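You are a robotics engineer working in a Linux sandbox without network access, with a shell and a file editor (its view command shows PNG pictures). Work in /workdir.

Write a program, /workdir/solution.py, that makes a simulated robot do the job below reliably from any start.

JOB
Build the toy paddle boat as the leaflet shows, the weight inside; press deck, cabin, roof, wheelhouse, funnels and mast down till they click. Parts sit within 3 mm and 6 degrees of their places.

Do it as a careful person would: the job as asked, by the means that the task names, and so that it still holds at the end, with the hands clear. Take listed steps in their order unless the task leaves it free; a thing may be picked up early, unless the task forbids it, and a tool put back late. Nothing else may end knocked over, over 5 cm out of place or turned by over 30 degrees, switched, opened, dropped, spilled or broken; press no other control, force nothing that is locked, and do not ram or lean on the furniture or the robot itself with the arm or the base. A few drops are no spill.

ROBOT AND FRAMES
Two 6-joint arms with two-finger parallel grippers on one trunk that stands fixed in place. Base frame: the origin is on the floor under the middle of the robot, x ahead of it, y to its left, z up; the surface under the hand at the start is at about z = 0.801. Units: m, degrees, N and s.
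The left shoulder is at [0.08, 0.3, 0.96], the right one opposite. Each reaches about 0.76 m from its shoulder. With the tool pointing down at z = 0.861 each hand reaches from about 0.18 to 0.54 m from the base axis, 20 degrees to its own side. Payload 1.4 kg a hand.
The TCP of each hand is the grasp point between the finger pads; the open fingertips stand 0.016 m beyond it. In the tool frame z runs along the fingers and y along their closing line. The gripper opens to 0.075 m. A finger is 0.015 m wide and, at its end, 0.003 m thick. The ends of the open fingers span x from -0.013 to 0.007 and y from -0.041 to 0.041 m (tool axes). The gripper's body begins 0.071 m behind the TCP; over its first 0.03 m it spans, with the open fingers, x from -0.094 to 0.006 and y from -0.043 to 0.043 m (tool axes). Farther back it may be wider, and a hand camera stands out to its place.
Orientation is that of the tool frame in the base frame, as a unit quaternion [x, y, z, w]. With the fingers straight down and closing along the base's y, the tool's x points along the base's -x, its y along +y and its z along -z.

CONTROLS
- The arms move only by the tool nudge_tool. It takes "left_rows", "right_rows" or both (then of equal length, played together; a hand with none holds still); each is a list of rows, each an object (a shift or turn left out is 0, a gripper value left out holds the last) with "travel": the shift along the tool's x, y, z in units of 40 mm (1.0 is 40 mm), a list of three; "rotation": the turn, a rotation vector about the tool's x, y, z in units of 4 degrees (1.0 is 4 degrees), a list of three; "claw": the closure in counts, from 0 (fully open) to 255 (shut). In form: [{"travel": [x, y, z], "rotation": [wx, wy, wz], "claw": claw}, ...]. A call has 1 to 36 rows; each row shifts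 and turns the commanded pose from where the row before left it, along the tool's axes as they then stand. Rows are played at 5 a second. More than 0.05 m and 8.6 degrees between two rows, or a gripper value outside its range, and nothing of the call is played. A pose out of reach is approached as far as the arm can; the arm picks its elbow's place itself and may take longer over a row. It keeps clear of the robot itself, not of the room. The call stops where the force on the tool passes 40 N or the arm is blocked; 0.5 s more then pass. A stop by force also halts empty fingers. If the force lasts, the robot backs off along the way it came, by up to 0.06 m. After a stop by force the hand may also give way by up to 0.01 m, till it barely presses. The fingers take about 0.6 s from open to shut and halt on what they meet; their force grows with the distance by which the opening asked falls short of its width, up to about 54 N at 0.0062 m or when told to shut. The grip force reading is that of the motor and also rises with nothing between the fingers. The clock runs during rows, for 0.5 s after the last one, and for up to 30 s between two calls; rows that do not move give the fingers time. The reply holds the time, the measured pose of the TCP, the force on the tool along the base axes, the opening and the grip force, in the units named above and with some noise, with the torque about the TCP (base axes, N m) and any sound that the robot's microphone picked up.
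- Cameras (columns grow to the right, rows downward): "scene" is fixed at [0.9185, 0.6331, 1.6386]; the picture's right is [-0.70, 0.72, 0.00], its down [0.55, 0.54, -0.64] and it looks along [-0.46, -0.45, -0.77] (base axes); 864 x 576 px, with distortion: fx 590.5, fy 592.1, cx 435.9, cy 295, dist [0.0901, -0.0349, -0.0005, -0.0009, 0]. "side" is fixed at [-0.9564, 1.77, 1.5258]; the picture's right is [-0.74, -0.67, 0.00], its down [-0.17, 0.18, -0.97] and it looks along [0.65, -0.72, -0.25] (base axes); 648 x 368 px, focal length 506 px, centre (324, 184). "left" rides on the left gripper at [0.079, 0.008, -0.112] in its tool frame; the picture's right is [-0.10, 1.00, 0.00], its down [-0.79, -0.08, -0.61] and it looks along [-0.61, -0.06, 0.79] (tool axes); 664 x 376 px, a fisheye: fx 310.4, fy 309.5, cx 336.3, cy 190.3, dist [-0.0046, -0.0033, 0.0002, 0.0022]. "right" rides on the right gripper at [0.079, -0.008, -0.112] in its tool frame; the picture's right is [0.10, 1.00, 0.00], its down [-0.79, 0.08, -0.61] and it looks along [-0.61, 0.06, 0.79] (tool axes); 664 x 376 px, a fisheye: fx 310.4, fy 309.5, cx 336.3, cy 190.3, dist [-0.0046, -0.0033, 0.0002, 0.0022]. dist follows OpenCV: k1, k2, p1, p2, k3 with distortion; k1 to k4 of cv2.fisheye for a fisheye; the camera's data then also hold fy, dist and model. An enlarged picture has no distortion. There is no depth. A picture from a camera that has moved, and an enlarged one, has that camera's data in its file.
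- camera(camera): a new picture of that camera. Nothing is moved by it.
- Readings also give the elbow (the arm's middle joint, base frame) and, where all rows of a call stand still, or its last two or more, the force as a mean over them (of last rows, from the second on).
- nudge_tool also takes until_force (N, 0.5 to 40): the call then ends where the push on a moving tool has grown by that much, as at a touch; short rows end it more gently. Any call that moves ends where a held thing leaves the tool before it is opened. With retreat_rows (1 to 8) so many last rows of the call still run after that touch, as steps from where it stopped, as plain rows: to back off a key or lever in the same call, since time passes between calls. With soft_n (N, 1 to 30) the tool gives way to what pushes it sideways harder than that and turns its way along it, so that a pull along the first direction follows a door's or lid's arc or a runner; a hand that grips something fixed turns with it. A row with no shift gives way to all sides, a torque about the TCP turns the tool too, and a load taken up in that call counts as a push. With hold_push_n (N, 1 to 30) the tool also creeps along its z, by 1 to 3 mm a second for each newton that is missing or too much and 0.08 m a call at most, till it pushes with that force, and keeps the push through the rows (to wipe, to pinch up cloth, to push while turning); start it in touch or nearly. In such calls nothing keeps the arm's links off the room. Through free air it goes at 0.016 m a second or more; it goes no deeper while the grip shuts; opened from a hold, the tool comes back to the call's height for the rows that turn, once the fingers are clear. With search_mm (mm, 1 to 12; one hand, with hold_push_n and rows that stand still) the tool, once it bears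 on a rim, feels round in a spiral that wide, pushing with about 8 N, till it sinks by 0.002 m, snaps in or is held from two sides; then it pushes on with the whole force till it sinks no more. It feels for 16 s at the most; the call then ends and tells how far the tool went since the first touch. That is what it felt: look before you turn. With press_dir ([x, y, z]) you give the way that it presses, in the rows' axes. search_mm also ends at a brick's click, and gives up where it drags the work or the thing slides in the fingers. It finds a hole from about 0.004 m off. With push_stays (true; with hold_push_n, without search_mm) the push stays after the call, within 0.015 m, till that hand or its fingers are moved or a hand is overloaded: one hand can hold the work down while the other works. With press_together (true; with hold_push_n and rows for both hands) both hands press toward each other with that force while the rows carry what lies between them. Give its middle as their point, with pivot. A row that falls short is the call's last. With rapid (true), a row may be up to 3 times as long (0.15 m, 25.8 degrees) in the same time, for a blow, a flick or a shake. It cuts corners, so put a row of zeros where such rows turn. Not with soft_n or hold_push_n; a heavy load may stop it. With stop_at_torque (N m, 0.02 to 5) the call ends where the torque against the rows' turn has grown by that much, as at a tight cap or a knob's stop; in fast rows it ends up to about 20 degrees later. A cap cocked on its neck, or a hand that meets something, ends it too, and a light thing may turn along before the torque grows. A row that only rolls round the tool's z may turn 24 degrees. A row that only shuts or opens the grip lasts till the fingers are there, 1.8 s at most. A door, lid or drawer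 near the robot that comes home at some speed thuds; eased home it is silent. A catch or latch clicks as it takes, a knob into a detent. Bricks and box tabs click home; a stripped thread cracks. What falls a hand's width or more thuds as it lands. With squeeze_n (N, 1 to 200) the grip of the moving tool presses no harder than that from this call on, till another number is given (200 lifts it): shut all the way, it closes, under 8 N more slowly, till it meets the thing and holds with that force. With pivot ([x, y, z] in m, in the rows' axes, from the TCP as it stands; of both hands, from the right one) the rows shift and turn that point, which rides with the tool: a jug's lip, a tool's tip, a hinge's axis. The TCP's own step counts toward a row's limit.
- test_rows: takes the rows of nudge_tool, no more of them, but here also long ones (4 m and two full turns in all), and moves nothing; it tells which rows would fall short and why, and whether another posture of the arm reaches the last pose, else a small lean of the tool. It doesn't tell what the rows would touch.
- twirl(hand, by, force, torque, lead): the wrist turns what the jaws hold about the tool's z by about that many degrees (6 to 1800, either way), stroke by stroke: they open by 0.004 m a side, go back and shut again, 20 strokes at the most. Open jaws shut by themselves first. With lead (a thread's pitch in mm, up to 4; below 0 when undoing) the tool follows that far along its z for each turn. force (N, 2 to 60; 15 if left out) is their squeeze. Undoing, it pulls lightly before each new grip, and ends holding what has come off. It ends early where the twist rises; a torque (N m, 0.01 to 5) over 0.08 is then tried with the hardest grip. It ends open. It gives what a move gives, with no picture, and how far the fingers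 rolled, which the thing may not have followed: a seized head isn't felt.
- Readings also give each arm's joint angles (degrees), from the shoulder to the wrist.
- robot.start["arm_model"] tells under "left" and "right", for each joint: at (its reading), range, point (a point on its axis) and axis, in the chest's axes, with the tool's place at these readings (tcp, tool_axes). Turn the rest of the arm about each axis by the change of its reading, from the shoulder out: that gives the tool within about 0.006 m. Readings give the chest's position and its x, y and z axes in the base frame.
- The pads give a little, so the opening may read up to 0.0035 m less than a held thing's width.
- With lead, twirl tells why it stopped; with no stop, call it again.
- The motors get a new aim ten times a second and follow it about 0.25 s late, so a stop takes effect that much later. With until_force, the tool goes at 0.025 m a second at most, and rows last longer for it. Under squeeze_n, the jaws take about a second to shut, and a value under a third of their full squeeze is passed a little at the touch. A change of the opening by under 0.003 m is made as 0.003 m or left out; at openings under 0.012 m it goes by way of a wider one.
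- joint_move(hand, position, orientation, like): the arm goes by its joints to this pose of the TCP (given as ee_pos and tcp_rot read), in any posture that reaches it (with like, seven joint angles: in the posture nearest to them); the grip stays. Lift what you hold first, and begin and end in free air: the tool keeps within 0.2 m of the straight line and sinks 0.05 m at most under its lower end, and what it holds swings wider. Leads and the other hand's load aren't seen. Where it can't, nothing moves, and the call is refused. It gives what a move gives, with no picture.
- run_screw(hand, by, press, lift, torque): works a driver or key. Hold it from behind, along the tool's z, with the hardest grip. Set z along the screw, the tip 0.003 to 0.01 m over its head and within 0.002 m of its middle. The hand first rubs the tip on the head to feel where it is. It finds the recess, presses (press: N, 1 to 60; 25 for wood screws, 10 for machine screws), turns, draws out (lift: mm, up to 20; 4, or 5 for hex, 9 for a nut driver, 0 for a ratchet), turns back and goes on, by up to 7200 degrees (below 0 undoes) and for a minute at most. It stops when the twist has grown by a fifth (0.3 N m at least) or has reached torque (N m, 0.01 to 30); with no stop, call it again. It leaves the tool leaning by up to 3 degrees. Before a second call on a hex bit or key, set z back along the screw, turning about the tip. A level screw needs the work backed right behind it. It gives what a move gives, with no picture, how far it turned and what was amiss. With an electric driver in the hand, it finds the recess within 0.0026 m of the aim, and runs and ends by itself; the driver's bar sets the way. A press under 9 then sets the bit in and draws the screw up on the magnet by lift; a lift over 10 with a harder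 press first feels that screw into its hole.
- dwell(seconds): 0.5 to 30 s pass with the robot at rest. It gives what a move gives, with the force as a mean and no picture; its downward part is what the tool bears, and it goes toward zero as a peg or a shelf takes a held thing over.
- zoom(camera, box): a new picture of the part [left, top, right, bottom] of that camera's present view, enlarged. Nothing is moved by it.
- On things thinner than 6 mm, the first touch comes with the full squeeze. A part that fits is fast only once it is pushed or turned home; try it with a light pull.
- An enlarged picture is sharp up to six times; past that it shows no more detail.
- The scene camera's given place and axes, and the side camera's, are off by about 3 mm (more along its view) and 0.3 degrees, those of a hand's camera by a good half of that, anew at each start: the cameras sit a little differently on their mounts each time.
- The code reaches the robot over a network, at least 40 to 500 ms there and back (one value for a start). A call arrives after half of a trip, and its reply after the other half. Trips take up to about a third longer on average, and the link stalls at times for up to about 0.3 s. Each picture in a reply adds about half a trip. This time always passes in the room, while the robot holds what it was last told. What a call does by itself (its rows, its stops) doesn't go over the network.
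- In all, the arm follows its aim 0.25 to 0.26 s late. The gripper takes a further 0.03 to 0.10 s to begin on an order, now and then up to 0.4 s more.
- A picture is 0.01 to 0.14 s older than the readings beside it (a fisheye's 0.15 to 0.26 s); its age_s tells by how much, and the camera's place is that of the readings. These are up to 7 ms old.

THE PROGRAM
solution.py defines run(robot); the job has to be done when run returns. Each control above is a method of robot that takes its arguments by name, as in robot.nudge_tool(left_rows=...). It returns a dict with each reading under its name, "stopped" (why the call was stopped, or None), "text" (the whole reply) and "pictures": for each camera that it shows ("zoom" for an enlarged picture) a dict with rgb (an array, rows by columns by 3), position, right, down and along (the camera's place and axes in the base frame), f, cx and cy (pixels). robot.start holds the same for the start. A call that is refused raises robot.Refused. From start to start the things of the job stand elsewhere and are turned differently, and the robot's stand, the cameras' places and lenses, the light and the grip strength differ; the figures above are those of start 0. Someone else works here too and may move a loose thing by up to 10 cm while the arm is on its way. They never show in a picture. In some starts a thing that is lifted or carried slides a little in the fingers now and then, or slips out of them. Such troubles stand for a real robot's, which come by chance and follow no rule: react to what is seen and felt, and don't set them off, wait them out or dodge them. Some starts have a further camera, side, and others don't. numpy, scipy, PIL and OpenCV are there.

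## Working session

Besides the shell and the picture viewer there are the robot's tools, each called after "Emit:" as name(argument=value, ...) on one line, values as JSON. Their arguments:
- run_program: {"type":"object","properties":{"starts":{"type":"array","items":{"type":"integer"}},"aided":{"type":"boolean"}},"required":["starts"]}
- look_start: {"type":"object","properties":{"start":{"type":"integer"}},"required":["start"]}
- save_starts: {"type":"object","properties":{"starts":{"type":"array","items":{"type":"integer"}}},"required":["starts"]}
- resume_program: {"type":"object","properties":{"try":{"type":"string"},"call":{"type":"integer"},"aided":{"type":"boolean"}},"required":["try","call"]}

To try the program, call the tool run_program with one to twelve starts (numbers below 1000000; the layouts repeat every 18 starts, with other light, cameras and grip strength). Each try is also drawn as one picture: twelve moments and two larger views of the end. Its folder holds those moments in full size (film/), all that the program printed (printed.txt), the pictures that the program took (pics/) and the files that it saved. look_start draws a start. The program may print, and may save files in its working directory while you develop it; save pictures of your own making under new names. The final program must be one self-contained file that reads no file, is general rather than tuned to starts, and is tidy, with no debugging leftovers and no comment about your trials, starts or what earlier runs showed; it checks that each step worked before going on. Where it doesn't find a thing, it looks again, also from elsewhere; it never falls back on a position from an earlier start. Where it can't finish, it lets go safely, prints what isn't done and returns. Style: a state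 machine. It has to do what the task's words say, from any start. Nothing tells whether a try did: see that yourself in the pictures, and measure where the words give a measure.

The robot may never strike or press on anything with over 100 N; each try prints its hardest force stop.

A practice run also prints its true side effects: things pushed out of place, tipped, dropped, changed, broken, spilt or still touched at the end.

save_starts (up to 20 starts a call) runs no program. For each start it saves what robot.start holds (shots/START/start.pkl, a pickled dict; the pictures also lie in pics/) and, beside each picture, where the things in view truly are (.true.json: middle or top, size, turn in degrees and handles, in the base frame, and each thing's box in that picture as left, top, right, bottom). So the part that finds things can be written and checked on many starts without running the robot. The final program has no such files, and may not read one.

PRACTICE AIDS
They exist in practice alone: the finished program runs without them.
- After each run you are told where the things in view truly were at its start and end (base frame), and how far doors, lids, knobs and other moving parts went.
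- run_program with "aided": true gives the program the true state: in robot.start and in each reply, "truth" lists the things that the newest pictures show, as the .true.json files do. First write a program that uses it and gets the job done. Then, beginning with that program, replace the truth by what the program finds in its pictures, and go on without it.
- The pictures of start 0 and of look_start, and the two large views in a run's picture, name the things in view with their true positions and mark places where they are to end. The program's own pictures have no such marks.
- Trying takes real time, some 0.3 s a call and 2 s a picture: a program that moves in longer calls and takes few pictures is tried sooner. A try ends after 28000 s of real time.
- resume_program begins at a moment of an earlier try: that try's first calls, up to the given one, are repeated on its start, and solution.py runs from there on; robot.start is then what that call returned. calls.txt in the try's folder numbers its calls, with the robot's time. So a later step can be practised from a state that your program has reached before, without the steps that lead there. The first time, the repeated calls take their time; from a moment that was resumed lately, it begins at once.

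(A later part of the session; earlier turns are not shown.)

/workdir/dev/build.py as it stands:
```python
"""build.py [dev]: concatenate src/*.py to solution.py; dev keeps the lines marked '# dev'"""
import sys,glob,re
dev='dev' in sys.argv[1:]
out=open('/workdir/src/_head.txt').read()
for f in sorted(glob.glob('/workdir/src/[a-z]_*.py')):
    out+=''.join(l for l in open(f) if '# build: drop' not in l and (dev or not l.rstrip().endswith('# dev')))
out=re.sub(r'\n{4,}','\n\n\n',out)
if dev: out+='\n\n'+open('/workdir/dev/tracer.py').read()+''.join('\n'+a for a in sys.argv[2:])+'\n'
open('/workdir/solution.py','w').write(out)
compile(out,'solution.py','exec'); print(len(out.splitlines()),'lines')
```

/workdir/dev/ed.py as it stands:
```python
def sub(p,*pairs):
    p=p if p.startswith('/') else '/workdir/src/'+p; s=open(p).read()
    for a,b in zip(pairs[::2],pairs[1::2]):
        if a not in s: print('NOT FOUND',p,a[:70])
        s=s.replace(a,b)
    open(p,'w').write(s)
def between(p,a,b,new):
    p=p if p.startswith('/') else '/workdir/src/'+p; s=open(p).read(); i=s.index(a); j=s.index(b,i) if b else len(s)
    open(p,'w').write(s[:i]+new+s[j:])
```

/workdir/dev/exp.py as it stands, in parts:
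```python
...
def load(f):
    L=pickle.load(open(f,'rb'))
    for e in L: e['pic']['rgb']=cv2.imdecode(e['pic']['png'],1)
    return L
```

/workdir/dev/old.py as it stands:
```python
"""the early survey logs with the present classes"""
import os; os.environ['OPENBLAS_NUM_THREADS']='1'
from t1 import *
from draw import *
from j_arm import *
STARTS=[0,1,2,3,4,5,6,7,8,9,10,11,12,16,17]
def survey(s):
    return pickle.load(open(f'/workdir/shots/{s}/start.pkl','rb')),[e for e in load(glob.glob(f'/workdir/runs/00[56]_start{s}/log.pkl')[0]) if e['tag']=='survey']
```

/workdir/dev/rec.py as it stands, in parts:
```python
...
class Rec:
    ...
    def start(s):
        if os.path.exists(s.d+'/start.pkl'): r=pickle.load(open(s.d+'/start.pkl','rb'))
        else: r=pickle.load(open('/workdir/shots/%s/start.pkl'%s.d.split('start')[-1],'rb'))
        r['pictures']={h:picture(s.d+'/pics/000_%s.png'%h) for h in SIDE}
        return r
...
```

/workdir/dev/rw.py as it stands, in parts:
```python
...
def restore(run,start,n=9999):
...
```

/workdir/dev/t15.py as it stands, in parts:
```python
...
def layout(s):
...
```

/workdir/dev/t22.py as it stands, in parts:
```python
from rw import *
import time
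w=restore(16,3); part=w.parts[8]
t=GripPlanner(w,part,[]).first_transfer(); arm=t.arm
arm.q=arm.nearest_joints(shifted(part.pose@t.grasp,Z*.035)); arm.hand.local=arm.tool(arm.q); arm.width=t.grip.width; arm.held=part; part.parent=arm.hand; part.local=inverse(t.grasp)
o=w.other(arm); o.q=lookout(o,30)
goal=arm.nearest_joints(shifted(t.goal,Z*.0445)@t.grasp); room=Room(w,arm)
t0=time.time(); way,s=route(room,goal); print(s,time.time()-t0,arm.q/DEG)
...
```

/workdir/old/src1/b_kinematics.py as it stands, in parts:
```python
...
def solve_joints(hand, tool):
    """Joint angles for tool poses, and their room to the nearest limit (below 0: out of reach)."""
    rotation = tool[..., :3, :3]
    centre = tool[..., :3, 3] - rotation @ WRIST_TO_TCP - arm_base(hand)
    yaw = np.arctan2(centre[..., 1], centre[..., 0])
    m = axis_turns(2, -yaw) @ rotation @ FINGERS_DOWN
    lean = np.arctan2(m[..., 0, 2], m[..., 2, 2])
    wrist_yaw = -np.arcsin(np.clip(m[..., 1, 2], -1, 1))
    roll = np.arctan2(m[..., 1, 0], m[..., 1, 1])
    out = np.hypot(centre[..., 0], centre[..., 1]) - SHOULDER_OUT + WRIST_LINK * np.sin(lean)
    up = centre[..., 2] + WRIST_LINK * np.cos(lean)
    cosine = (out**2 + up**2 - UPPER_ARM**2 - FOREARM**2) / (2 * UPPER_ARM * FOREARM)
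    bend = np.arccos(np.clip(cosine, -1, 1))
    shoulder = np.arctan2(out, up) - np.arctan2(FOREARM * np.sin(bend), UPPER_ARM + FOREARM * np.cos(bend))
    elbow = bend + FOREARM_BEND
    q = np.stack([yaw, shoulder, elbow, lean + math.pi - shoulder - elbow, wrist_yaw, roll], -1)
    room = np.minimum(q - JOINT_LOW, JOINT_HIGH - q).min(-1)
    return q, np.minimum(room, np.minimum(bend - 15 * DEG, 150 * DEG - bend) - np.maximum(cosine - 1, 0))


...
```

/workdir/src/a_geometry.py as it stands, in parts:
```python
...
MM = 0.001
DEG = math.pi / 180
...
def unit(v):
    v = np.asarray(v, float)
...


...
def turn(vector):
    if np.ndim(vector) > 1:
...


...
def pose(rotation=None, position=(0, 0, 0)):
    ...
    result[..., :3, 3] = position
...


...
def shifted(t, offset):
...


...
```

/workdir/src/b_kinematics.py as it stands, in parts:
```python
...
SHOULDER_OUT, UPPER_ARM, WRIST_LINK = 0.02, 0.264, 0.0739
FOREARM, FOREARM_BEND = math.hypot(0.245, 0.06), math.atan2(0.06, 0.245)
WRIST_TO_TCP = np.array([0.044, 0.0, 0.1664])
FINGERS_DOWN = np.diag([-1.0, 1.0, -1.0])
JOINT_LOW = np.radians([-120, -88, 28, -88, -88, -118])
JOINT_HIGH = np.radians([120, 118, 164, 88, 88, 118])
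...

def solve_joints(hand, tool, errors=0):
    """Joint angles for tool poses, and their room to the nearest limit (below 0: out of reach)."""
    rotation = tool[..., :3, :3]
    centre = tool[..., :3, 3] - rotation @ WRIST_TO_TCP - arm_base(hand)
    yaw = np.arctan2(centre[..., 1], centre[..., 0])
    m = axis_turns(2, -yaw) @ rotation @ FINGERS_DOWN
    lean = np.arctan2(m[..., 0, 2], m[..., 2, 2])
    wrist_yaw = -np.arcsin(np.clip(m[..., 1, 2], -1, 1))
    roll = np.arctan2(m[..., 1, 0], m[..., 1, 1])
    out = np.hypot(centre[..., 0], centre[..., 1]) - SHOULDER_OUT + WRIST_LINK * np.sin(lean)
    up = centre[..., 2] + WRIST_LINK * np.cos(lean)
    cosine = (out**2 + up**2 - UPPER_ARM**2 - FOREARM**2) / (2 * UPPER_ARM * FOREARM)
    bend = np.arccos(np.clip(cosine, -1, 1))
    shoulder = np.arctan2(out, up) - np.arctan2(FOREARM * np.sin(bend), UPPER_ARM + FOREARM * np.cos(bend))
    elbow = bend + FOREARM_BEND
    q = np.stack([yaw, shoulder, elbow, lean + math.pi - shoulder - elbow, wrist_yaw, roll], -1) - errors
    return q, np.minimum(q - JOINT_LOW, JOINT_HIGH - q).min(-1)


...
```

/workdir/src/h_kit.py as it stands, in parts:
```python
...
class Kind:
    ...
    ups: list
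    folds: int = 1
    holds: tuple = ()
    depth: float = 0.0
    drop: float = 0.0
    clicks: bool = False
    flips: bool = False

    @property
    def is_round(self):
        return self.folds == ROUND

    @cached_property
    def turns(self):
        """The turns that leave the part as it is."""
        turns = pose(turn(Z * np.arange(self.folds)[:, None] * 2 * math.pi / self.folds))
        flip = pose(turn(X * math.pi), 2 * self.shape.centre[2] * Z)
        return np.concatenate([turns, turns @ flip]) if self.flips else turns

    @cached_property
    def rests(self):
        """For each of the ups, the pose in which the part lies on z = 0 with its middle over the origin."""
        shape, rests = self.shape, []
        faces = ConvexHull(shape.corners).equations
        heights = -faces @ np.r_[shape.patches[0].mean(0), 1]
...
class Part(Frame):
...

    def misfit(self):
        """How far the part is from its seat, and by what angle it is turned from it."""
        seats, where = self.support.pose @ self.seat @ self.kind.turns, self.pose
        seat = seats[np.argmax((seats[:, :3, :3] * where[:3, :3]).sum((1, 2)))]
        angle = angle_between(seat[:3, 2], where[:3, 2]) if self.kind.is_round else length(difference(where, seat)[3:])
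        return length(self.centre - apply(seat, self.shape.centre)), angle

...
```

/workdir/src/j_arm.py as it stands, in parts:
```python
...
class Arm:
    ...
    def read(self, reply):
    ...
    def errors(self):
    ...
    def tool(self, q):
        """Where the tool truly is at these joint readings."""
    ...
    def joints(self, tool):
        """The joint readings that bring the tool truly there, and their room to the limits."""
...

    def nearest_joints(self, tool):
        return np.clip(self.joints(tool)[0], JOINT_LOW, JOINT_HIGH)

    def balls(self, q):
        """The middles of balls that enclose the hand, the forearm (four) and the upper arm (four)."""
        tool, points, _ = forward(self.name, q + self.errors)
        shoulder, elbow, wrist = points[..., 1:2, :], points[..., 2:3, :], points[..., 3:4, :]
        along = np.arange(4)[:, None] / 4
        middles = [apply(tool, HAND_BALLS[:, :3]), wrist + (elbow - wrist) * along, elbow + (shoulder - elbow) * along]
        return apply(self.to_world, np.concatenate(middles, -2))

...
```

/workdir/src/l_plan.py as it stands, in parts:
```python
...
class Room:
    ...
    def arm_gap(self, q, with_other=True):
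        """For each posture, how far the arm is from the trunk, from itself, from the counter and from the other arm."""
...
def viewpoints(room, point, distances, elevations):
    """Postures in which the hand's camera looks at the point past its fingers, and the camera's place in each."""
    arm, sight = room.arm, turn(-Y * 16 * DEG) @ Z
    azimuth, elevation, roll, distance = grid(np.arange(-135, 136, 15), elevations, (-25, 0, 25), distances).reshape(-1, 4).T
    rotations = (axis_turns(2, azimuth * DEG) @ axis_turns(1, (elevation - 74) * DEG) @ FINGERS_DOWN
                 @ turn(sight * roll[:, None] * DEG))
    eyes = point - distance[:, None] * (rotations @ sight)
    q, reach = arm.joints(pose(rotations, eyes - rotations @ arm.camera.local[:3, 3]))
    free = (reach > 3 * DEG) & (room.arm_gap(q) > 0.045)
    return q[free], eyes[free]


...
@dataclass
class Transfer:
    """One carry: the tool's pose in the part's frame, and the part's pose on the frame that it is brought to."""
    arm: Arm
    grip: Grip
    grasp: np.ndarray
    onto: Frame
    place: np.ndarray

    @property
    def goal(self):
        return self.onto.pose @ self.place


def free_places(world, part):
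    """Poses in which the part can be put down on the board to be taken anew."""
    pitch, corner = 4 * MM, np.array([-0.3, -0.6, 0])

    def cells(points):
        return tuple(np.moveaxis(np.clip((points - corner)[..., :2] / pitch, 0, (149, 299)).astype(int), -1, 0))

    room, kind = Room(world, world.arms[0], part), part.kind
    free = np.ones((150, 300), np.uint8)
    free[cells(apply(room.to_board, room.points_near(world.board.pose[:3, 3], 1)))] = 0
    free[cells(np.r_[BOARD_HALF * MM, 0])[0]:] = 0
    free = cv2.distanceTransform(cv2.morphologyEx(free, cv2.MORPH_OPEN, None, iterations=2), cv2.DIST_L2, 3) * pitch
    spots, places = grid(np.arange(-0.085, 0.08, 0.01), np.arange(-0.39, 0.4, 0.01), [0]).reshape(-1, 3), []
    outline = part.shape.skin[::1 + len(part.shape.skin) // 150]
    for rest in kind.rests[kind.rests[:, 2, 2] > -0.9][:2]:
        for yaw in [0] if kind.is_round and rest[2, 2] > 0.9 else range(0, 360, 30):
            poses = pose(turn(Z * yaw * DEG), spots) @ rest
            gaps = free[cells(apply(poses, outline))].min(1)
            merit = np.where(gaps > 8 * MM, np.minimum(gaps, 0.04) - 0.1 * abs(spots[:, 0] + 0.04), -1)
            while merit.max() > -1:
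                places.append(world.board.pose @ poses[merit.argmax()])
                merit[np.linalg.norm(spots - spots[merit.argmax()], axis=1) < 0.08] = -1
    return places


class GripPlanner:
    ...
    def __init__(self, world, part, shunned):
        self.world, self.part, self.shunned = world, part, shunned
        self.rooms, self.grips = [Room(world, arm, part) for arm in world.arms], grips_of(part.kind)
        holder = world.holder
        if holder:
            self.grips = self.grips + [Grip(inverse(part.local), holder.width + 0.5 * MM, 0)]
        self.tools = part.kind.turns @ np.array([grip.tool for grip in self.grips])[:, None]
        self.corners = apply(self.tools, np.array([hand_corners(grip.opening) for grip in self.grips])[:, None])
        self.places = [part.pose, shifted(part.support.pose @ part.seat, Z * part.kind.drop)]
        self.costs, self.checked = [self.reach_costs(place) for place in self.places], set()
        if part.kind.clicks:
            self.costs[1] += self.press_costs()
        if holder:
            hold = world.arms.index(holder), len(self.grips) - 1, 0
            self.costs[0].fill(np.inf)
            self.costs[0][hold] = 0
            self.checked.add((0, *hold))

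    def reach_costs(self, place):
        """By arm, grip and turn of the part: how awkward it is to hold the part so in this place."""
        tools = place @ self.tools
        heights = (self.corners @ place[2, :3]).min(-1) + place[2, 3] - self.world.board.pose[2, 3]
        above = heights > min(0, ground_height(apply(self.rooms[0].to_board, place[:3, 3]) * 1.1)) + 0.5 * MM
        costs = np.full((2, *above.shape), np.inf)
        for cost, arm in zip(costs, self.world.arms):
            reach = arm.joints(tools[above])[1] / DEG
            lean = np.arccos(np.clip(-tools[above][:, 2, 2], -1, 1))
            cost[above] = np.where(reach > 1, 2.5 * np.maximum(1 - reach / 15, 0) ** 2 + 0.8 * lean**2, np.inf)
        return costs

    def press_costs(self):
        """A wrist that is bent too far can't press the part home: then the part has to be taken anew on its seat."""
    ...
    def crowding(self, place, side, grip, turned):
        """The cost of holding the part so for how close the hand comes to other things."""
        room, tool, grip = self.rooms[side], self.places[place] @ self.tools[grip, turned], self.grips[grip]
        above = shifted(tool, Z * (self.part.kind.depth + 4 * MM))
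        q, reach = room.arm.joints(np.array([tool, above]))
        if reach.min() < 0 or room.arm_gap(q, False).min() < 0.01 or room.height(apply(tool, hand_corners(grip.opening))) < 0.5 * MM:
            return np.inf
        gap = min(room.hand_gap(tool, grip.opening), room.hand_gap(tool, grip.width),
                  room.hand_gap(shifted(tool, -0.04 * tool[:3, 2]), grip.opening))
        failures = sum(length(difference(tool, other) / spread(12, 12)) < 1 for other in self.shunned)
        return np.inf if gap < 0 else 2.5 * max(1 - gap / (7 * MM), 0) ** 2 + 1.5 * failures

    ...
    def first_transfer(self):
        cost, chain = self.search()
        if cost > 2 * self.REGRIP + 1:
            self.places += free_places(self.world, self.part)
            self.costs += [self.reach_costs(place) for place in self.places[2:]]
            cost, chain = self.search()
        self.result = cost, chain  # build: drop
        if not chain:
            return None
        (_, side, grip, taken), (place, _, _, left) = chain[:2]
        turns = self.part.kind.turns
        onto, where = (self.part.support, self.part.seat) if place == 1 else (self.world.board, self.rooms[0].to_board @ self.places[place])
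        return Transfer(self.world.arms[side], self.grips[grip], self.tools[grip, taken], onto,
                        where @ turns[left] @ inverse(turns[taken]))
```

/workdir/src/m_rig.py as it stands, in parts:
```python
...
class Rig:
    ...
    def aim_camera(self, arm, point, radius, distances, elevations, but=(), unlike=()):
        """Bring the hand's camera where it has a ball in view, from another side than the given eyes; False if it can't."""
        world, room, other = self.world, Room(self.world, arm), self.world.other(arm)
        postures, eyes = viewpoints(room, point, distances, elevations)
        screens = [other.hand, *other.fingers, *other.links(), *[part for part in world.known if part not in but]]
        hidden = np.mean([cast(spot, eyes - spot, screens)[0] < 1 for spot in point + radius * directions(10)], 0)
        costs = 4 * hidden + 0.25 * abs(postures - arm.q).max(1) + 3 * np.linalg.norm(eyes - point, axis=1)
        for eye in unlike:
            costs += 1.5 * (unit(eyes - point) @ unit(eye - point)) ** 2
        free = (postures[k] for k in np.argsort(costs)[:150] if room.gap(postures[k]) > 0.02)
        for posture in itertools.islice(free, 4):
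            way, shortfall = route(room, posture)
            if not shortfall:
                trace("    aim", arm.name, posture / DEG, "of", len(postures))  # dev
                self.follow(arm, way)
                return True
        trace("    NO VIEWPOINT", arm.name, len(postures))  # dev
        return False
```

View /workdir/v/a.png

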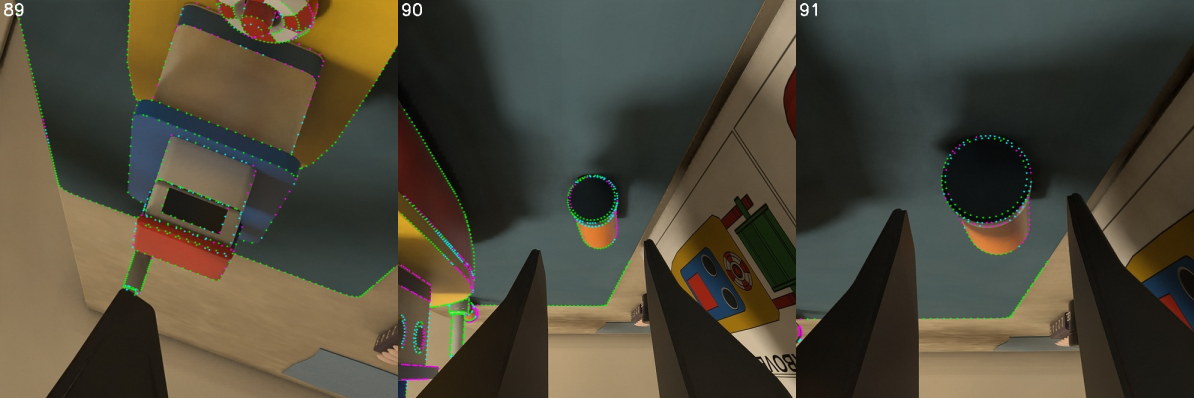

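```bash
cd /workdir/dev; python - <<'EOF'
import pickle
s=pickle.load(open('../shots/3/start.pkl','rb'))
m=s['arm_model']['left']
print({k:(v if k!='joints' else [j['range'] for j in v]) for k,v in m.items()})
EOF
cat t15.py; cat t16.py
```

```text
{'at': [-0.18, 26.94, 0.0, 92.98, 60.81, 90.2, -0.17], 'range': [[-148.0, 173.0], [-88.0, 118.0], [0.0, 0.0], [2.0, 175.0], [-88.0, 88.0], [2.0, 178.0], [-118.0, 118.0]], 'point': [[0.06, 0.3, -0.0409], [0.08, 0.3, 0.0], [0.08, 0.3, 0.0], [0.1996, 0.3004, 0.2354], [0.4419, 0.3012, 0.1651], [0.4804, 0.3013, 0.0906], [0.4405, 0.3013, 0.0559]], 'axis': [[0.0, 0.0, -1.0], [-0.0032, 1.0, 0.0], [0.0, 0.0, 0.0], [-0.0032, 1.0, 0.0], [-0.0032, 1.0, 0.0], [0.9999, 0.0032, -0.0128], [0.0128, -0.0035, 0.9999]], 'slides': [False, False, False, False, False, False, False], 'tcp': [0.3948, 0.3018, -0.0746], 'tool_axes': [[-0.9999, -0.0002, 0.0128], [-0.0001, 1.0, 0.0035], [-0.0128, 0.0035, -0.9999]]}
# plan the whole job on the fitted layouts
from old import *
from l_plan import *
F=pickle.load(open('/workdir/data/fits.pkl','rb'))
def layout(s):
    w=World(pickle.load(open(f'/workdir/shots/{s}/start.pkl','rb'))); P=list(F[s]['parts'])
    w.board.local=[p for p in P if p['k']=='board'][0]['pose']
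    for part in w.parts:
        k=[i for i,p in enumerate(P) if p['k']==part.kind.name.split()[-1]]
        if not k: continue
        T=P.pop(k[0])['pose']
        if part.kind is WHEEL: T=T@pose(turn(X*90*DEG),(0,0,.022))
        if part.kind is WEIGHT and s==17 or part.kind is FLAG and s==10: T=shifted(T,Z*.001)@part.kind.rests[1]
        part.put(T,w.board)
    return w
if __name__=='__main__':
  print({k.name:len(grips_of(k)) for k in EASIEST_FIRST})
  for s in map(int,sys.argv[1:]):
    w=layout(s); line=''; t0=time.time()
    for part in w.parts[1:]:
        if part.parent:
            g=GripPlanner(w,part,[]); t=g.first_transfer(); c,ch=g.result
            line+=' %s %.1f:'%(part.kind.name.split()[-1][:6],c-4*len(ch)/2)+'+'.join('LR'[a[1]]+'w%.0f/%.0f>%.0f'%(g.grips[a[2]].width/MM,*[math.degrees(math.acos(min(1,-(g.places[x[0]]@g.tools[x[2],x[3]])[2,2]))) for x in (a,b)]) for a,b in zip(ch[::2],ch[1::2]))
        part.local,part.parent=part.seat,part.support
    print(s,line,'%.0fs'%(time.time()-t0),flush=True)
from t15 import *
def top(w,mark=None,k=.75):
    im=np.full((int(400*k),int(1060*k),3),200,np.uint8); tb=inverse(w.board.pose)
    C=[(0,0,255),(0,128,255),(0,220,220),(0,180,0),(255,80,0),(255,255,255),(120,0,90),(60,60,60),(150,140,60),(0,0,0),(120,170,200),(170,170,170)]
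    px=lambda P:(np.c_[530-P[:,1]/MM,250-P[:,0]/MM]*k).astype(np.int32)
    for b in [w.backdrop,w.board,w.fittings]+w.known:
        for p in b.shape.pieces:
            h=cv2.convexHull(px(apply(tb@b.pose,p))); cv2.fillConvexPoly(im,h,C[b.shape.paints[0]]); cv2.polylines(im,[h],1,(0,0,0))
    return im
if __name__=='__main__':
  ims=[]
  for s in map(int,sys.argv[1:]):
    w=layout(s); im=top(w); cv2.putText(im,'%d %s'%(s,w.board.pose[:2,3]),(5,20),0,.6,(0,0,0)); ims.append(im)
    for part in w.parts[1:]:
        if part.parent:
            g=GripPlanner(w,part,[]); t=g.first_transfer()
            if t is None:
                out=''
                for p in (0,1):
                    c=g.reach_costs(g.places[p])
                    for side in (0,1):
                        I=np.argwhere(np.isfinite(c[side])); ok=[g.grips[i[0]].width for i in I[::1+len(I)//300] if g.crowding(p,side,*i)<np.inf]
                        out+=' %s%s %d>%d %s'%(['start','goal'][p],'LR'[side],len(I),len(ok),sorted(set(round(x/MM) for x in ok)))
                print(s,part.kind.name,part.centre,len(g.places),out)
        part.local,part.parent=part.seat,part.support
  mont(ims,'/workdir/v/a.png',2)
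```

```bash
cd /workdir/dev; cat > /tmp/e.py <<'EOF'
from ed import *
sub('b_kinematics.py','def solve_joints(hand, tool, errors=0):','def solve_joints(hand, tool, errors=np.zeros(6)):',
'''    bend = np.arccos(np.clip(cosine, -1, 1))
''','''    bend = np.maximum(np.arccos(np.clip(cosine, -1, 1)), JOINT_LOW[2] + errors[2] - FOREARM_BEND)
''','''    return q, np.minimum(q - JOINT_LOW, JOINT_HIGH - q).min(-1)
''','''    room = np.minimum(q - JOINT_LOW, JOINT_HIGH - q).min(-1)
    return q, np.minimum(room, (FULL_STRETCH - np.hypot(out, up)) / 0.1)
''','WRIST_TO_TCP = ','FULL_STRETCH = UPPER_ARM + FOREARM - 0.004\nWRIST_TO_TCP = ')
between('j_arm.py','    def nearest_joints','    def balls','''    def nearest_joints(self, tool):
        """Where the tool is out of reach as it stands, it leans outwards as far as it has to."""
        leans, outwards = np.arange(0, 45, 1.5) * DEG, tool[..., None, :3, 3] - self.base.local[:3, 3]
        turns = turn((unit(np.cross(outwards, Z)) * leans[:, None]).reshape(-1, 3)).reshape(*tool.shape[:-2], -1, 3, 3)
        q, room = self.joints(pose(turns @ tool[..., None, :3, :3], tool[..., None, :3, 3]))
        best = np.argmax(np.minimum(room, 0) - 0.05 * leans, -1)
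        return np.clip(np.take_along_axis(q, best[..., None, None], -2)[..., 0, :], JOINT_LOW, JOINT_HIGH)

''')
sub('l_plan.py','''        if part.kind.clicks:
            self.costs[1] += self.press_costs()
''','''        self.costs[1] = 1.5 * self.costs[1] + part.kind.clicks * self.press_costs()
''','Z * (self.part.kind.depth + 4 * MM))','Z * (self.part.kind.depth + 12 * MM if place == 1 else 5 * MM))',
'cost[above] = np.where(reach > 1, 2.5 * np.maximum(1 - reach / 15, 0) ** 2 + 0.8 * lean**2, np.inf)','cost[above] = np.where(reach > 1, 4 * np.maximum(1 - reach / 15, 0) ** 3 + 0.8 * lean**2, np.inf)',
'''    free = (reach > 3 * DEG) & (room.arm_gap(q) > 0.045)
''','''    free = (reach > 3 * DEG) & (room.arm_gap(q) > 0.025)
''')
sub('m_rig.py','''        for eye in unlike:''','''        costs += 60 * np.maximum(np.minimum(0.055, room.arm_gap(postures, False)) - room.arm_gap(postures), 0)
        for eye in unlike:''')
EOF
PYTHONPATH=. python /tmp/e.py; timeout 100 python t22.py | head -3;  python build.py dev
```

```text
0.0018697762469129103 0.1968975067138672 [-37.3  67.   33.7  48.6 -30.5 -35.2]
[-37.3  67.9  28.5  52.8 -30.5 -35.2] [ 504.3 -115.7  877.3] 14 190 14
[-37.2  64.8  31.9  51.  -30.7 -35.1] [ 504.3 -115.7  891.7] 14 192 14
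2154 lines
```

Emit:
run_program(starts=[3,5], aided=true)

```text
start 3: the program ran to its end; ended at 616 s after 416 calls; force stops 0; side effects: none; picture: runs/017_start3/film.png
truly, at the start (base frame, m): boat hull middle [0.411, -0.018, 0.837], turned -88.0 degrees; metal weight middle [0.321, 0.042, 0.82], turned -179.0 degrees; paddle wheel middle [0.35, 0.266, 0.831], turned -88.0 degrees; green flag middle [0.405, 0.14, 0.818], turned -126.0 degrees; life ring middle [0.302, 0.11, 0.814], turned -32.0 degrees; boat deck middle [0.45, 0.263, 0.819], turned -88.0 degrees; boat cabin middle [0.478, -0.203, 0.826], turned -88.0 degrees; cabin roof middle [0.506, -0.436, 0.823], turned 113.0 degrees; boat wheelhouse middle [0.409, -0.257, 0.824], turned 4.0 degrees; orange funnel middle [0.38, -0.434, 0.819], turned 85.0 degrees; orange funnel middle [0.497, -0.128, 0.819], turned -80.0 degrees; boat mast middle [0.38, -0.391, 0.85], turned -88.0 degrees; spare toothbrush head middle [0.561, 0.286, 0.839], turned -88.0 degrees; spare toothbrush head middle [0.562, 0.256, 0.839], turned -88.0 degrees; tweezers middle [0.568, 0.362, 0.804], turned -8.0 degrees; dabber dish middle [0.593, -0.298, 0.892], slid to -0.0 (shut 0.0, open 0.004)
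truly, at the end (base frame, m): boat hull middle [0.41, -0.012, 0.837], turned -89.0 degrees; metal weight middle [0.41, -0.023, 0.844], turned -89.0 degrees; paddle wheel middle [0.411, 0.086, 0.847], turned -89.0 degrees; green flag middle [0.422, -0.088, 0.921], turned 0.0 degrees; life ring middle [0.41, 0.038, 0.855], turned -21.0 degrees; boat deck middle [0.411, -0.033, 0.855], turned -89.0 degrees; boat cabin middle [0.411, -0.024, 0.867], turned 91.0 degrees; cabin roof middle [0.411, -0.024, 0.891], turned 91.0 degrees; boat wheelhouse middle [0.41, -0.004, 0.905], turned -89.0 degrees; orange funnel middle [0.426, -0.048, 0.912], turned -179.0 degrees; orange funnel middle [0.396, -0.049, 0.912], turned -61.0 degrees; boat mast middle [0.412, -0.088, 0.891], turned -153.0 degrees; pacifier middle [0.564, 0.471, 0.824], turned -88.0 degrees; dabber dish middle [0.593, -0.298, 0.892], slid to -0.0 (shut 0.0, open 0.004); gel pot lid middle [0.597, -0.408, 0.828], turned -88.0 degrees; dental retainer middle [0.574, 0.563, 0.807], turned -68.0 degrees
truly, parts that move: dabber dish slides from 0 (shut) to 4 (open) mm: -0 at the start, -0 to -0 on the way, -0 at the end; nail care drawer slides from 0 (shut) to 425 (open) mm: 0 at the start, 0 to 0 on the way, 0 at the end

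start 5: the program ran to its end; ended at 384 s after 265 calls; force stops 0; side effects: none; picture: runs/017_start5/film.png
truly, at the start (base frame, m): boat hull middle [0.347, -0.153, 0.831], turned -57.0 degrees; metal weight middle [0.321, 0.093, 0.814], turned 52.0 degrees; paddle wheel middle [0.327, 0.156, 0.825], turned -93.0 degrees; green flag middle [0.385, 0.278, 0.812], turned 51.0 degrees; life ring middle [0.396, 0.008, 0.808], turned -173.0 degrees; boat deck middle [0.426, 0.144, 0.813], turned -93.0 degrees; boat cabin middle [0.394, -0.352, 0.82], turned -48.0 degrees; cabin roof middle [0.362, -0.539, 0.817], turned -102.0 degrees; boat wheelhouse middle [0.31, 0.003, 0.818], turned -115.0 degrees; orange funnel middle [0.251, -0.435, 0.813], turned -70.0 degrees; orange funnel middle [0.263, -0.517, 0.813], turned 4.0 degrees; boat mast middle [0.298, -0.502, 0.844], turned -93.0 degrees; dabber dish middle [0.518, -0.428, 0.885], slid to -0.0 (shut 0.0, open 0.004); boat work board middle [0.357, -0.134, 0.804], turned -93.0 degrees; polish remover dabber middle [0.518, -0.428, 0.837], turned -93.0 degrees; pacifier middle [0.558, 0.341, 0.818], turned -93.0 degrees
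truly, at the end (base frame, m): boat hull middle [0.346, -0.154, 0.831], turned -57.0 degrees; metal weight middle [0.353, -0.164, 0.838], turned 123.0 degrees; paddle wheel middle [0.292, -0.072, 0.841], turned -57.0 degrees; green flag middle [0.385, 0.278, 0.812], turned 51.0 degrees; life ring middle [0.319, -0.113, 0.849], turned -155.0 degrees; boat deck middle [0.358, -0.171, 0.849], turned -57.0 degrees; boat cabin middle [0.353, -0.164, 0.861], turned 123.0 degrees; cabin roof middle [0.353, -0.164, 0.885], turned 123.0 degrees; boat wheelhouse middle [0.342, -0.147, 0.899], turned -147.0 degrees; orange funnel middle [0.251, -0.434, 0.813], turned -29.0 degrees; orange funnel middle [0.263, -0.517, 0.813], turned -37.0 degrees; boat mast middle [0.298, -0.502, 0.844], turned -93.0 degrees; dabber dish middle [0.518, -0.428, 0.885], slid to -0.0 (shut 0.0, open 0.004); polish remover dabber middle [0.518, -0.428, 0.837], turned -93.0 degrees; gel pot lid middle [0.512, -0.538, 0.822], turned -93.0 degrees; gel polish pot middle [0.512, -0.538, 0.806], turned -93.0 degrees
truly, parts that move: dabber dish slides from 0 (shut) to 4 (open) mm: -0 at the start, -0 to -0 on the way, -0 at the end; nail care drawer slides from 0 (shut) to 425 (open) mm: 0 at the start, 0 to 0 on the way, 0 at the end
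```

```bash
cd /workdir; X=' move | look | aim | travel |opening|CHOOSE| CHECK |PRESS| FIT|pushed (9|15) '; dev/lg 17 3 'FETCH wheelho' "$X" | cut -c1-140 | head -60;  dev/lg 17 5 'CHOOSE' "$X|grasp|in hand|down|FETCH" | cut -c1-140 | head -50
```

```text
 316 c223 p72 FETCH wheelho
 330 c231 p74 grasp miss [ 0.1 -0.3 -0.1 -0.4 0.3 0.1]
 340 c237 p76 in hand [-0.2 -0 -3.3 -0.7 -0.9 -0.5]
 347 c245 p80 above [-1 -0.2 1.7 -0.4 0.3 0 ]
 350 c247 p80 down [-0.1 -0 3.8 -0.1 -0.1 -0.1]
 355 c253 p80 TEXT ['heard: snap, pop'] None
 355 c253 p80 pushed 20 [-0.6 -1.1 17.5] [-1 -1.1 -6.4] lead 6
 357 c254 p80 TEXT ['heard: snap'] None
 360 c258 p82 CHECKED wheelho True 0.66 [-0.4 2 0.9 0.2 -0.1 -0.8] ('true', [([-8 , 0.1, 68 , 0 , 0 ])])
 360 c258 p82 FETCH funnel
 375 c266 p84 grasp miss [-0.3 -1 0.8 -0.1 0 -0.2]
 387 c272 p86 in hand [-1.2 0.1 -0.1 0.2 -0.3 0.1]
 394 c280 p90 above [-0.1 -0.1 3.9 -0 -0.3 -0 ]
 397 c282 p90 down [ 0.3 0.1 3.1 0 0.1 -0.1]
 400 c286 p90 TEXT ['heard: snap'] None
 405 c291 p92 CHECKED funnel True 0.62 [-0 0.2 0.4 0.1 -0.1 0.3] ('true', [([421.4, -37.4, -18 , 134 , 88 ]), ([ 36.8, -14.6, 75 , 28 , 0 ])
 405 c291 p92 FETCH funnel
 419 c298 p94 grasp miss [-0.6 -1.2 2.2 0.3 0.3 0.1]
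 422 c300 p94 SET_DOWN funnel
 448 c310 p96 FETCH funnel
 459 c317 p98 grasp miss [ 0.4 -0.9 -0.2 0 0.3 0.1]
 469 c323 p100 in hand [ 1.8 0.2 -0.8 -0.5 0 -0.3]
 476 c331 p104 above [-0.3 -0.7 2.6 -0.4 0.4 0 ]
 480 c333 p104 down [ 0.2 -0.2 1.4 -0.1 0.2 -0 ]
 484 c339 p104 TEXT ['heard: snap'] None
 484 c339 p104 pushed 20 [ 0.7 -0.3 19.8] [-1.4 -1 -2.9] lead 6
 489 c344 p106 CHECKED funnel True 0.62 [-0.3 0.1 0.4 -0.1 0.1 -1.3] ('true', [([ 36.3, 15.4, 75 , -90 , 0 ]), ([ 36.8, -14.6, 75 , 28 , 0 ]
 489 c344 p106 FETCH mast
 503 c352 p108 grasp miss [-0.4 0.2 -0.2 0 0.2 -0.2]
 514 c358 p110 in hand [-0.4 0.3 -3 -0.3 -0.2 0.6]
 521 c366 p114 above [-0.4 -0 3.1 -0.2 0.3 0 ]
 524 c368 p114 down [-0.1 1.1 3.1 0 -0 0 ]
 529 c374 p114 TEXT ['heard: snap'] None
 529 c374 p114 pushed 20 [ 0.6 -0.6 19.5] [-0 -2.8 -4.2] lead 5
 534 c379 p116 CHECKED mast True 0.71 [ 0.4 -0.1 0.8 0.1 -0.8 0.1] ('true', [([ 76 , -0.3, 54 , -64 , 0 ])])
 534 c379 p116 FETCH flag
 556 c388 p118 grasp miss [ 1.2 -1 -1.7 0.5 0 0 ]
 583 c396 p120 in hand [ 0.6 -0.1 -0.7 0.5 -0.4 -1 ]
 590 c404 p124 above [-1 -0.7 0.8 0.1 -0 0.1]
 597 c409 p124 down [ 1.1 0.3 2.1 -0.1 -0.6 -0.2]
 600 c413 p126 CHECKED flag False 0.84 [ 0.2 -0.3 -0.1 -0.6 0.4 -0.3] ('true', [([76.2, 10.7, 84 , 89 , 0 ])])
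 600 c413 p126 FINISH None
 616 c416 p126 cpu 33
 62 c38 p16 above [ 0.3 0.2 1.5 0.1 -0.1 0 ]
 69 c45 p18 CHECKED weight False 0.81 [ 0.3 -0.1 0.1 0.3 -0.3 -0.5] ('true', [([ 12.2, 0.4, 7 , -180 , 0 ])])
 100 c68 p26 above [ 1.5 0.1 3.5 -0.3 -0.2 0.1]
 100 c68 p26 AGAIN [ 1.5 0.1 3.5 -0.3 -0.2 0.1]
 108 c77 p30 above [ 0.4 1.3 0.2 -0.1 -0.2 0.1]
 117 c86 p30 pushed 20 [ 0.6 -0.6 19.4] [-2.4 5.2 -8.4] lead 9
 118 c88 p30 TEXT ['heard: snap'] None
 118 c88 p30 pushed 25 [ 0.4 -1.1 23 ] [ -3.2 6.1 -11.5] lead 11
 123 c93 p32 CHECKED deck True 0.94 [ 0.1 -0.1 0.7 -0.2 -0.2 0.1] ('true', [([20.2, -0 , 18 , 0 , 0 ])])
 162 c116 p40 above [ 0.3 -0.6 4.2 -0.1 -0.2 -0.2]
 168 c122 p42 CHECKED ring False 0.48 [-0.4 -0.2 0.8 -0.6 -0.2 0.7] ('true', [([-50.5, -0.6, 18 , -98 , 0 ])])
 202 c145 p50 above [-0.1 -0.8 2.6 -0.3 -0.5 -0.2]
 209 c152 p52 CHECKED wheel False 0.81 [-0.3 -0.3 0.1 -0.1 -0.1 -0.2] ('true', [([-98.2, -0.6, 10 , 0 , 11 ])])
 252 c176 p60 above [-1 -0 2.3 0 0.2 -0.1]
 260 c184 p60 TEXT ['heard: snap'] None
 260 c184 p60 pushed 20 [ 0.9 0.5 19.1] [-1.8 -0 -4.2] lead 5
 264 c189 p62 CHECKED cabin True 0.54 [ 0.1 0.2 0.3 0 -0.2 0 ] ('true', [([ 12.2, 0.4, 30 , -180 , 0 ])])
 313 c214 p70 above [-0.1 -0.1 3.1 -0.1 0.1 0.1]
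 320 c222 p70 TEXT ['heard: snap'] None
 320 c222 p70 pushed 20 [ 0.5 0.2 20 ] [-1.3 -0.1 -3.6] lead 5
 325 c227 p72 CHECKED roof True 0.78 [ 0 -0.1 0.2 -0.5 -0.5 0.2] ('true', [([ 12.2, 0.4, 54 , -180 , 0 ])])
 360 c250 p80 above [-0.3 -0.6 2.4 0.3 0.1 -0.1]
 367 c258 p80 TEXT ['heard: snap'] None
 367 c258 p80 pushed 20 [ 1 0.7 19.1] [-2.4 1 -4 ] lead 5
 372 c263 p82 CHECKED wheelho True 0.73 [ 0.2 0 0.3 0.3 0.3 -0.1] ('true', [([ -8 , 0.5, 68 , -90 , 0 ])])
 372 c263 p82 FINISH funnel
 384 c265 p82 cpu 20
```

```bash
cd /workdir/dev; cat > /tmp/e.py <<'EOF'
from ed import *
sub('h_kit.py','''    def misfit(self):''','''    @property
    def home(self):
        """The part's pose on its seat: on its support as that stands, and lined up with the hull."""
        hull = self.support
        while hull.support:
            hull = hull.support
        return pose(hull.pose[:3, :3], self.support.pose[:3, 3]) @ self.seat

    def misfit(self):''','self.support.pose @ self.seat @ self.kind.turns','self.home @ self.kind.turns')
between('l_plan.py','class Transfer:','def free_places','''class Transfer:
    """One carry: the tool's pose in the part's frame, and the part's pose on the board or in the frame of its home."""
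    arm: Arm
    part: Part
    grip: Grip
    grasp: np.ndarray
    onto: Frame
    place: np.ndarray

    @property
    def goal(self):
        return (self.part.home if self.onto is self.part.support else self.onto.pose) @ self.place


''')
sub('l_plan.py','shifted(part.support.pose @ part.seat, Z','shifted(part.home, Z','(self.part.support, self.part.seat) if','(self.part.support, np.eye(4)) if','Transfer(self.world.arms[side], self.grips','Transfer(self.world.arms[side], self.part, self.grips')
sub('/workdir/dev/t15.py','''def layout(s):
''','''def layout(s):
    import rw,os
    for run in range(60,11,-1):
        d='/workdir/runs/%03d_start%d/out.txt'%(run,s)
        if os.path.exists(d) and 'FETCH' in open(d).read():
            return rw.restore(run,s,int([l for l in open(d) if 'FETCH' in l][0].split()[2][1:]))
''')
EOF
PYTHONPATH=. python /tmp/e.py; (timeout 500 python t15.py 0 1 2 3 4 5 6 7 8 > /tmp/a.txt & timeout 500 python t15.py 9 10 11 12 13 14 15 16 17 > /tmp/b.txt; wait); cat /tmp/a.txt /tmp/b.txt | sed -E 's/ [a-z]+ [01]\.[0-9]:[LR]w[0-9]+\/[0-9]+>[0-9]+ / /g; s/ [a-z]+ [01]\.[0-9]:[LR]w[0-9]+\/[0-9]+>[0-9]+ / /g'
```

```text
{'hull': 0, 'deck': 29, 'roof': 160, 'paddle wheel': 74, 'cabin': 268, 'wheelhouse': 108, 'funnel': 78, 'life ring': 72, 'mast': 54, 'flag': 664, 'weight': 252}
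0  deck 2.6:Lw59/30>30 ring 6.3:Lw29/15>15 wheel 3.1:Lw42/15>47 cabin 5.6:Lw5/45>45 roof inf: wheelh 4.9:Lw33/45>45 funnel 6.6:Rw19/47>46+Lw19/29>60 funnel 3.3:Rw19/42>45+Lw19/30>30 mast 5.0:Rw12/45>45 flag 2.8:Lw14/45>45 1s
1  deck 1.8:Lw36/0>0+Rw36/15>15 roof 1.7:Rw18/15>15 funnel 4.5:Rw19/2>3+Rw19/29>60 funnel inf: flag inf: 3s
2  deck 1.4:Lw36/0>0+Rw36/0>0 roof 1.1:Rw56/15>15 funnel 3.2:Rw19/43>45 funnel 2.6:Rw19/2>3+Rw19/44>45+Rw19/0>0 flag inf: 5s
3  0s
4  roof 1.2:Rw56/1>1 0s
5  deck 2.4:Lw36/30>30 1s
6  wheel 0.7:Lw46/0>0 funnel 8.9:Rw19/15>90 funnel inf: flag 2.1:Lw14/30>30 1s
7  deck 5.9:Lw36/45>45 ring inf: cabin 4.3:Rw5/30>31 roof 8.3:Rw56/15>15+Lw56/45>45 wheelh 2.3:Rw33/30>31 funnel 5.2:Rw19/28>60 funnel 4.8:Rw19/16>16+Rw19/29>60 flag 3.4:Lw14/0>0+Rw14/45>45 2s
8  deck 3.6:Lw59/30>30+Rw59/30>30 ring inf: cabin 2.5:Rw48/30>30 roof 2.6:Rw18/30>30 funnel 4.4:Rw19/13>75 funnel 3.5:Lw19/43>45+Rw19/30>30 mast 3.9:Rw12/45>45 flag 3.2:Lw14/0>0+Rw14/45>45 2s
{'hull': 0, 'deck': 29, 'roof': 160, 'paddle wheel': 74, 'cabin': 268, 'wheelhouse': 108, 'funnel': 78, 'life ring': 72, 'mast': 54, 'flag': 664, 'weight': 252}
9  deck 2.3:Lw59/30>30+Rw36/0>0 ring 1.7:Lw29/0>0+Rw29/0>0 wheel 2.5:Lw46/15>60 funnel 4.6:Rw19/18>16+Rw19/29>60 funnel 6.3:Rw19/43>45 flag 2.0:Rw14/15>15 1s
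10  wheel 0.7:Lw46/0>0 funnel 6.9:Rw19/43>45 funnel 5.6:Rw19/28>60 flag inf: 2s
11  deck 5.1:Lw36/45>45 1s
12  roof 1.2:Rw56/0>0 0s
13  roof 1.2:Rw56/0>1 0s
14  roof 1.4:Rw56/15>15 0s
15  deck 3.8:Lw36/30>30 ring 1.7:Lw29/0>0+Rw29/0>0 wheel 2.0:Lw46/7>45 cabin 2.2:Rw5/0>0 roof 2.0:Rw18/15>15 funnel 6.5:Rw19/44>45 funnel 4.2:Rw19/44>45+Rw19/30>30 1s
16  roof 1.8:Rw18/15>15 1s
17  weight 3.2:Lw40/30>60 deck 1.7:Lw36/15>15+Rw36/15>15 roof 1.1:Rw56/0>0 funnel 5.3:Rw19/28>60 funnel inf: 1s
```

```bash
cd /workdir/dev; sed -i 's/\.split()\[2\]\[1:\]))/.split()[2][1:])+1)/' t15.py; timeout 500 python t15.py 3 4 5 7 11 12 13 14 15 16 | sed -E 's/ [a-z]+ [01]\.[0-9]:[^ ]+//g'; timeout 300 python t16.py 0 1 2 5 6 7 8 10 17
```

```text
{'hull': 0, 'deck': 29, 'roof': 160, 'paddle wheel': 74, 'cabin': 268, 'wheelhouse': 108, 'funnel': 78, 'life ring': 72, 'mast': 54, 'flag': 664, 'weight': 252}
3  funnel 4.4:Rw19/12>3+Rw19/29>60 funnel 3.8:Rw19/44>45 1s
4  funnel 4.1:Rw19/29>60 funnel 6.2:Rw19/44>45 mast inf: 1s
5  deck 2.4:Lw36/30>30 funnel inf: funnel 8.4:Rw19/29>60 flag 2.4:Lw14/45>45 3s
7  deck 5.9:Lw36/45>45 ring inf: cabin 4.2:Rw5/30>30 roof 8.2:Rw56/15>15+Lw56/45>45 wheelh 2.2:Rw33/30>30 funnel 5.2:Rw19/28>60 funnel 4.7:Rw19/16>16+Rw19/29>60 mast 2.2:Rw12/30>30 flag 3.3:Lw14/0>0+Rw14/15>15 2s
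11  weight 2.6:Lw20/42>45 deck 5.1:Lw36/45>45 funnel 9.7:Rw19/29>60 funnel 7.0:Rw19/27>75 2s
12  funnel 4.5:Rw19/3>3+Rw19/29>60 funnel 7.7:Rw19/15>75 1s
13  funnel 3.9:Rw19/29>61 funnel 7.1:Rw19/12>91 flag 2.2:Lw14/0>0+Rw14/0>1 4s
14  funnel 5.7:Rw19/31>31+Lw19/29>60 funnel 6.0:Rw19/6>3+Rw19/29>61 2s
15  deck 4.2:Lw36/30>30 wheel 2.0:Lw46/7>45 cabin 2.2:Rw5/0>0 roof 2.0:Rw18/15>15 funnel 6.6:Rw19/44>45 funnel 4.4:Rw19/44>45+Rw19/30>30 2s
16  funnel 6.4:Lw19/15>75 funnel 7.0:Rw19/3>90 2sTraceback (most recent call last):
  File "/workdir/dev/t16.py", line 13, in <module>
    w=layout(s); im=top(w); cv2.putText(im,'%d %s'%(s,w.board.pose[:2,3]),(5,20),0,.6,(0,0,0)); ims.append(im)
                    ~~~^^^
  File "/workdir/dev/t16.py", line 8, in top
    h=cv2.convexHull(px(apply(tb@b.pose,p))); cv2.fillConvexPoly(im,h,C[b.shape.paints[0]]); cv2.polylines(im,[h],1,(0,0,0))
                                                                      ~^^^^^^^^^^^^^^^^^^^
IndexError: list index out of range
```

View /workdir/v/a.png

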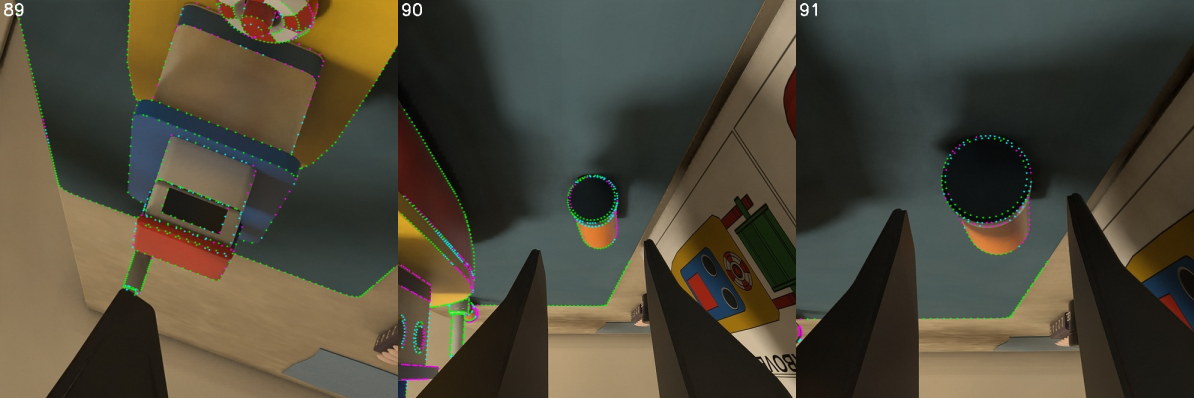

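```bash
cd /workdir/dev; sed -i 's/(120,170,200),(170,170,170)\]/(120,170,200),0,(170,170,170)]/' t16.py; sed -i 's/^def top(w,mark=None,k=.75):/np.set_printoptions(precision=3)\ndef top(w,mark=None,k=.6):/; s/^  ims=\[\]/  ims=[]; import rw; np.set_printoptions(precision=3)/' t16.py; timeout 300 python t16.py 0 1 2 5 6 7 8 10 17 4
```

```text
0 roof [ 0.607 -0.281  0.823] 119  startL 0>0 [] startR 0>0 [] goalL 14>4 [56] goalR 3>3 [56]
1 funnel [ 0.563 -0.381  0.815] 238  startL 0>0 [] startR 15>0 [] goalL 227>106 [19] goalR 296>114 [19]
1 flag [0.618 0.191 0.814] 473  startL 25>0 [] startR 0>0 [] goalL 144>31 [14] goalR 285>218 [14]
2 flag [0.455 0.168 0.814] 388  startL 111>0 [] startR 6>0 [] goalL 155>129 [14] goalR 312>112 [14]
5 funnel [ 0.263 -0.516  0.817] 216  startL 0>0 [] startR 15>0 [] goalL 231>144 [19] goalR 359>132 [19]
6 funnel [ 0.543 -0.431  0.808] 232  startL 0>0 [] startR 8>0 [] goalL 284>121 [19] goalR 311>59 [19]
7 life ring [0.422 0.032 0.809] 16  startL 17>17 [29] startR 10>10 [29] goalL 79>23 [29] goalR 126>31 [29]
8 life ring [0.489 0.272 0.814] 16  startL 65>65 [29] startR 0>0 [] goalL 33>5 [29] goalR 212>49 [29]
10 flag [0.349 0.337 0.807] 426  startL 0>0 [] startR 0>0 [] goalL 198>71 [14] goalR 221>205 [14]
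17 funnel [ 0.566 -0.528  0.816] 236  startL 0>0 [] startR 9>0 [] goalL 191>95 [19] goalR 333>61 [19]
4 mast [ 0.548 -0.114  0.821] 214  startL 6>0 [] startR 37>0 [] goalL 138>36 [12] goalR 338>89 [12]
```

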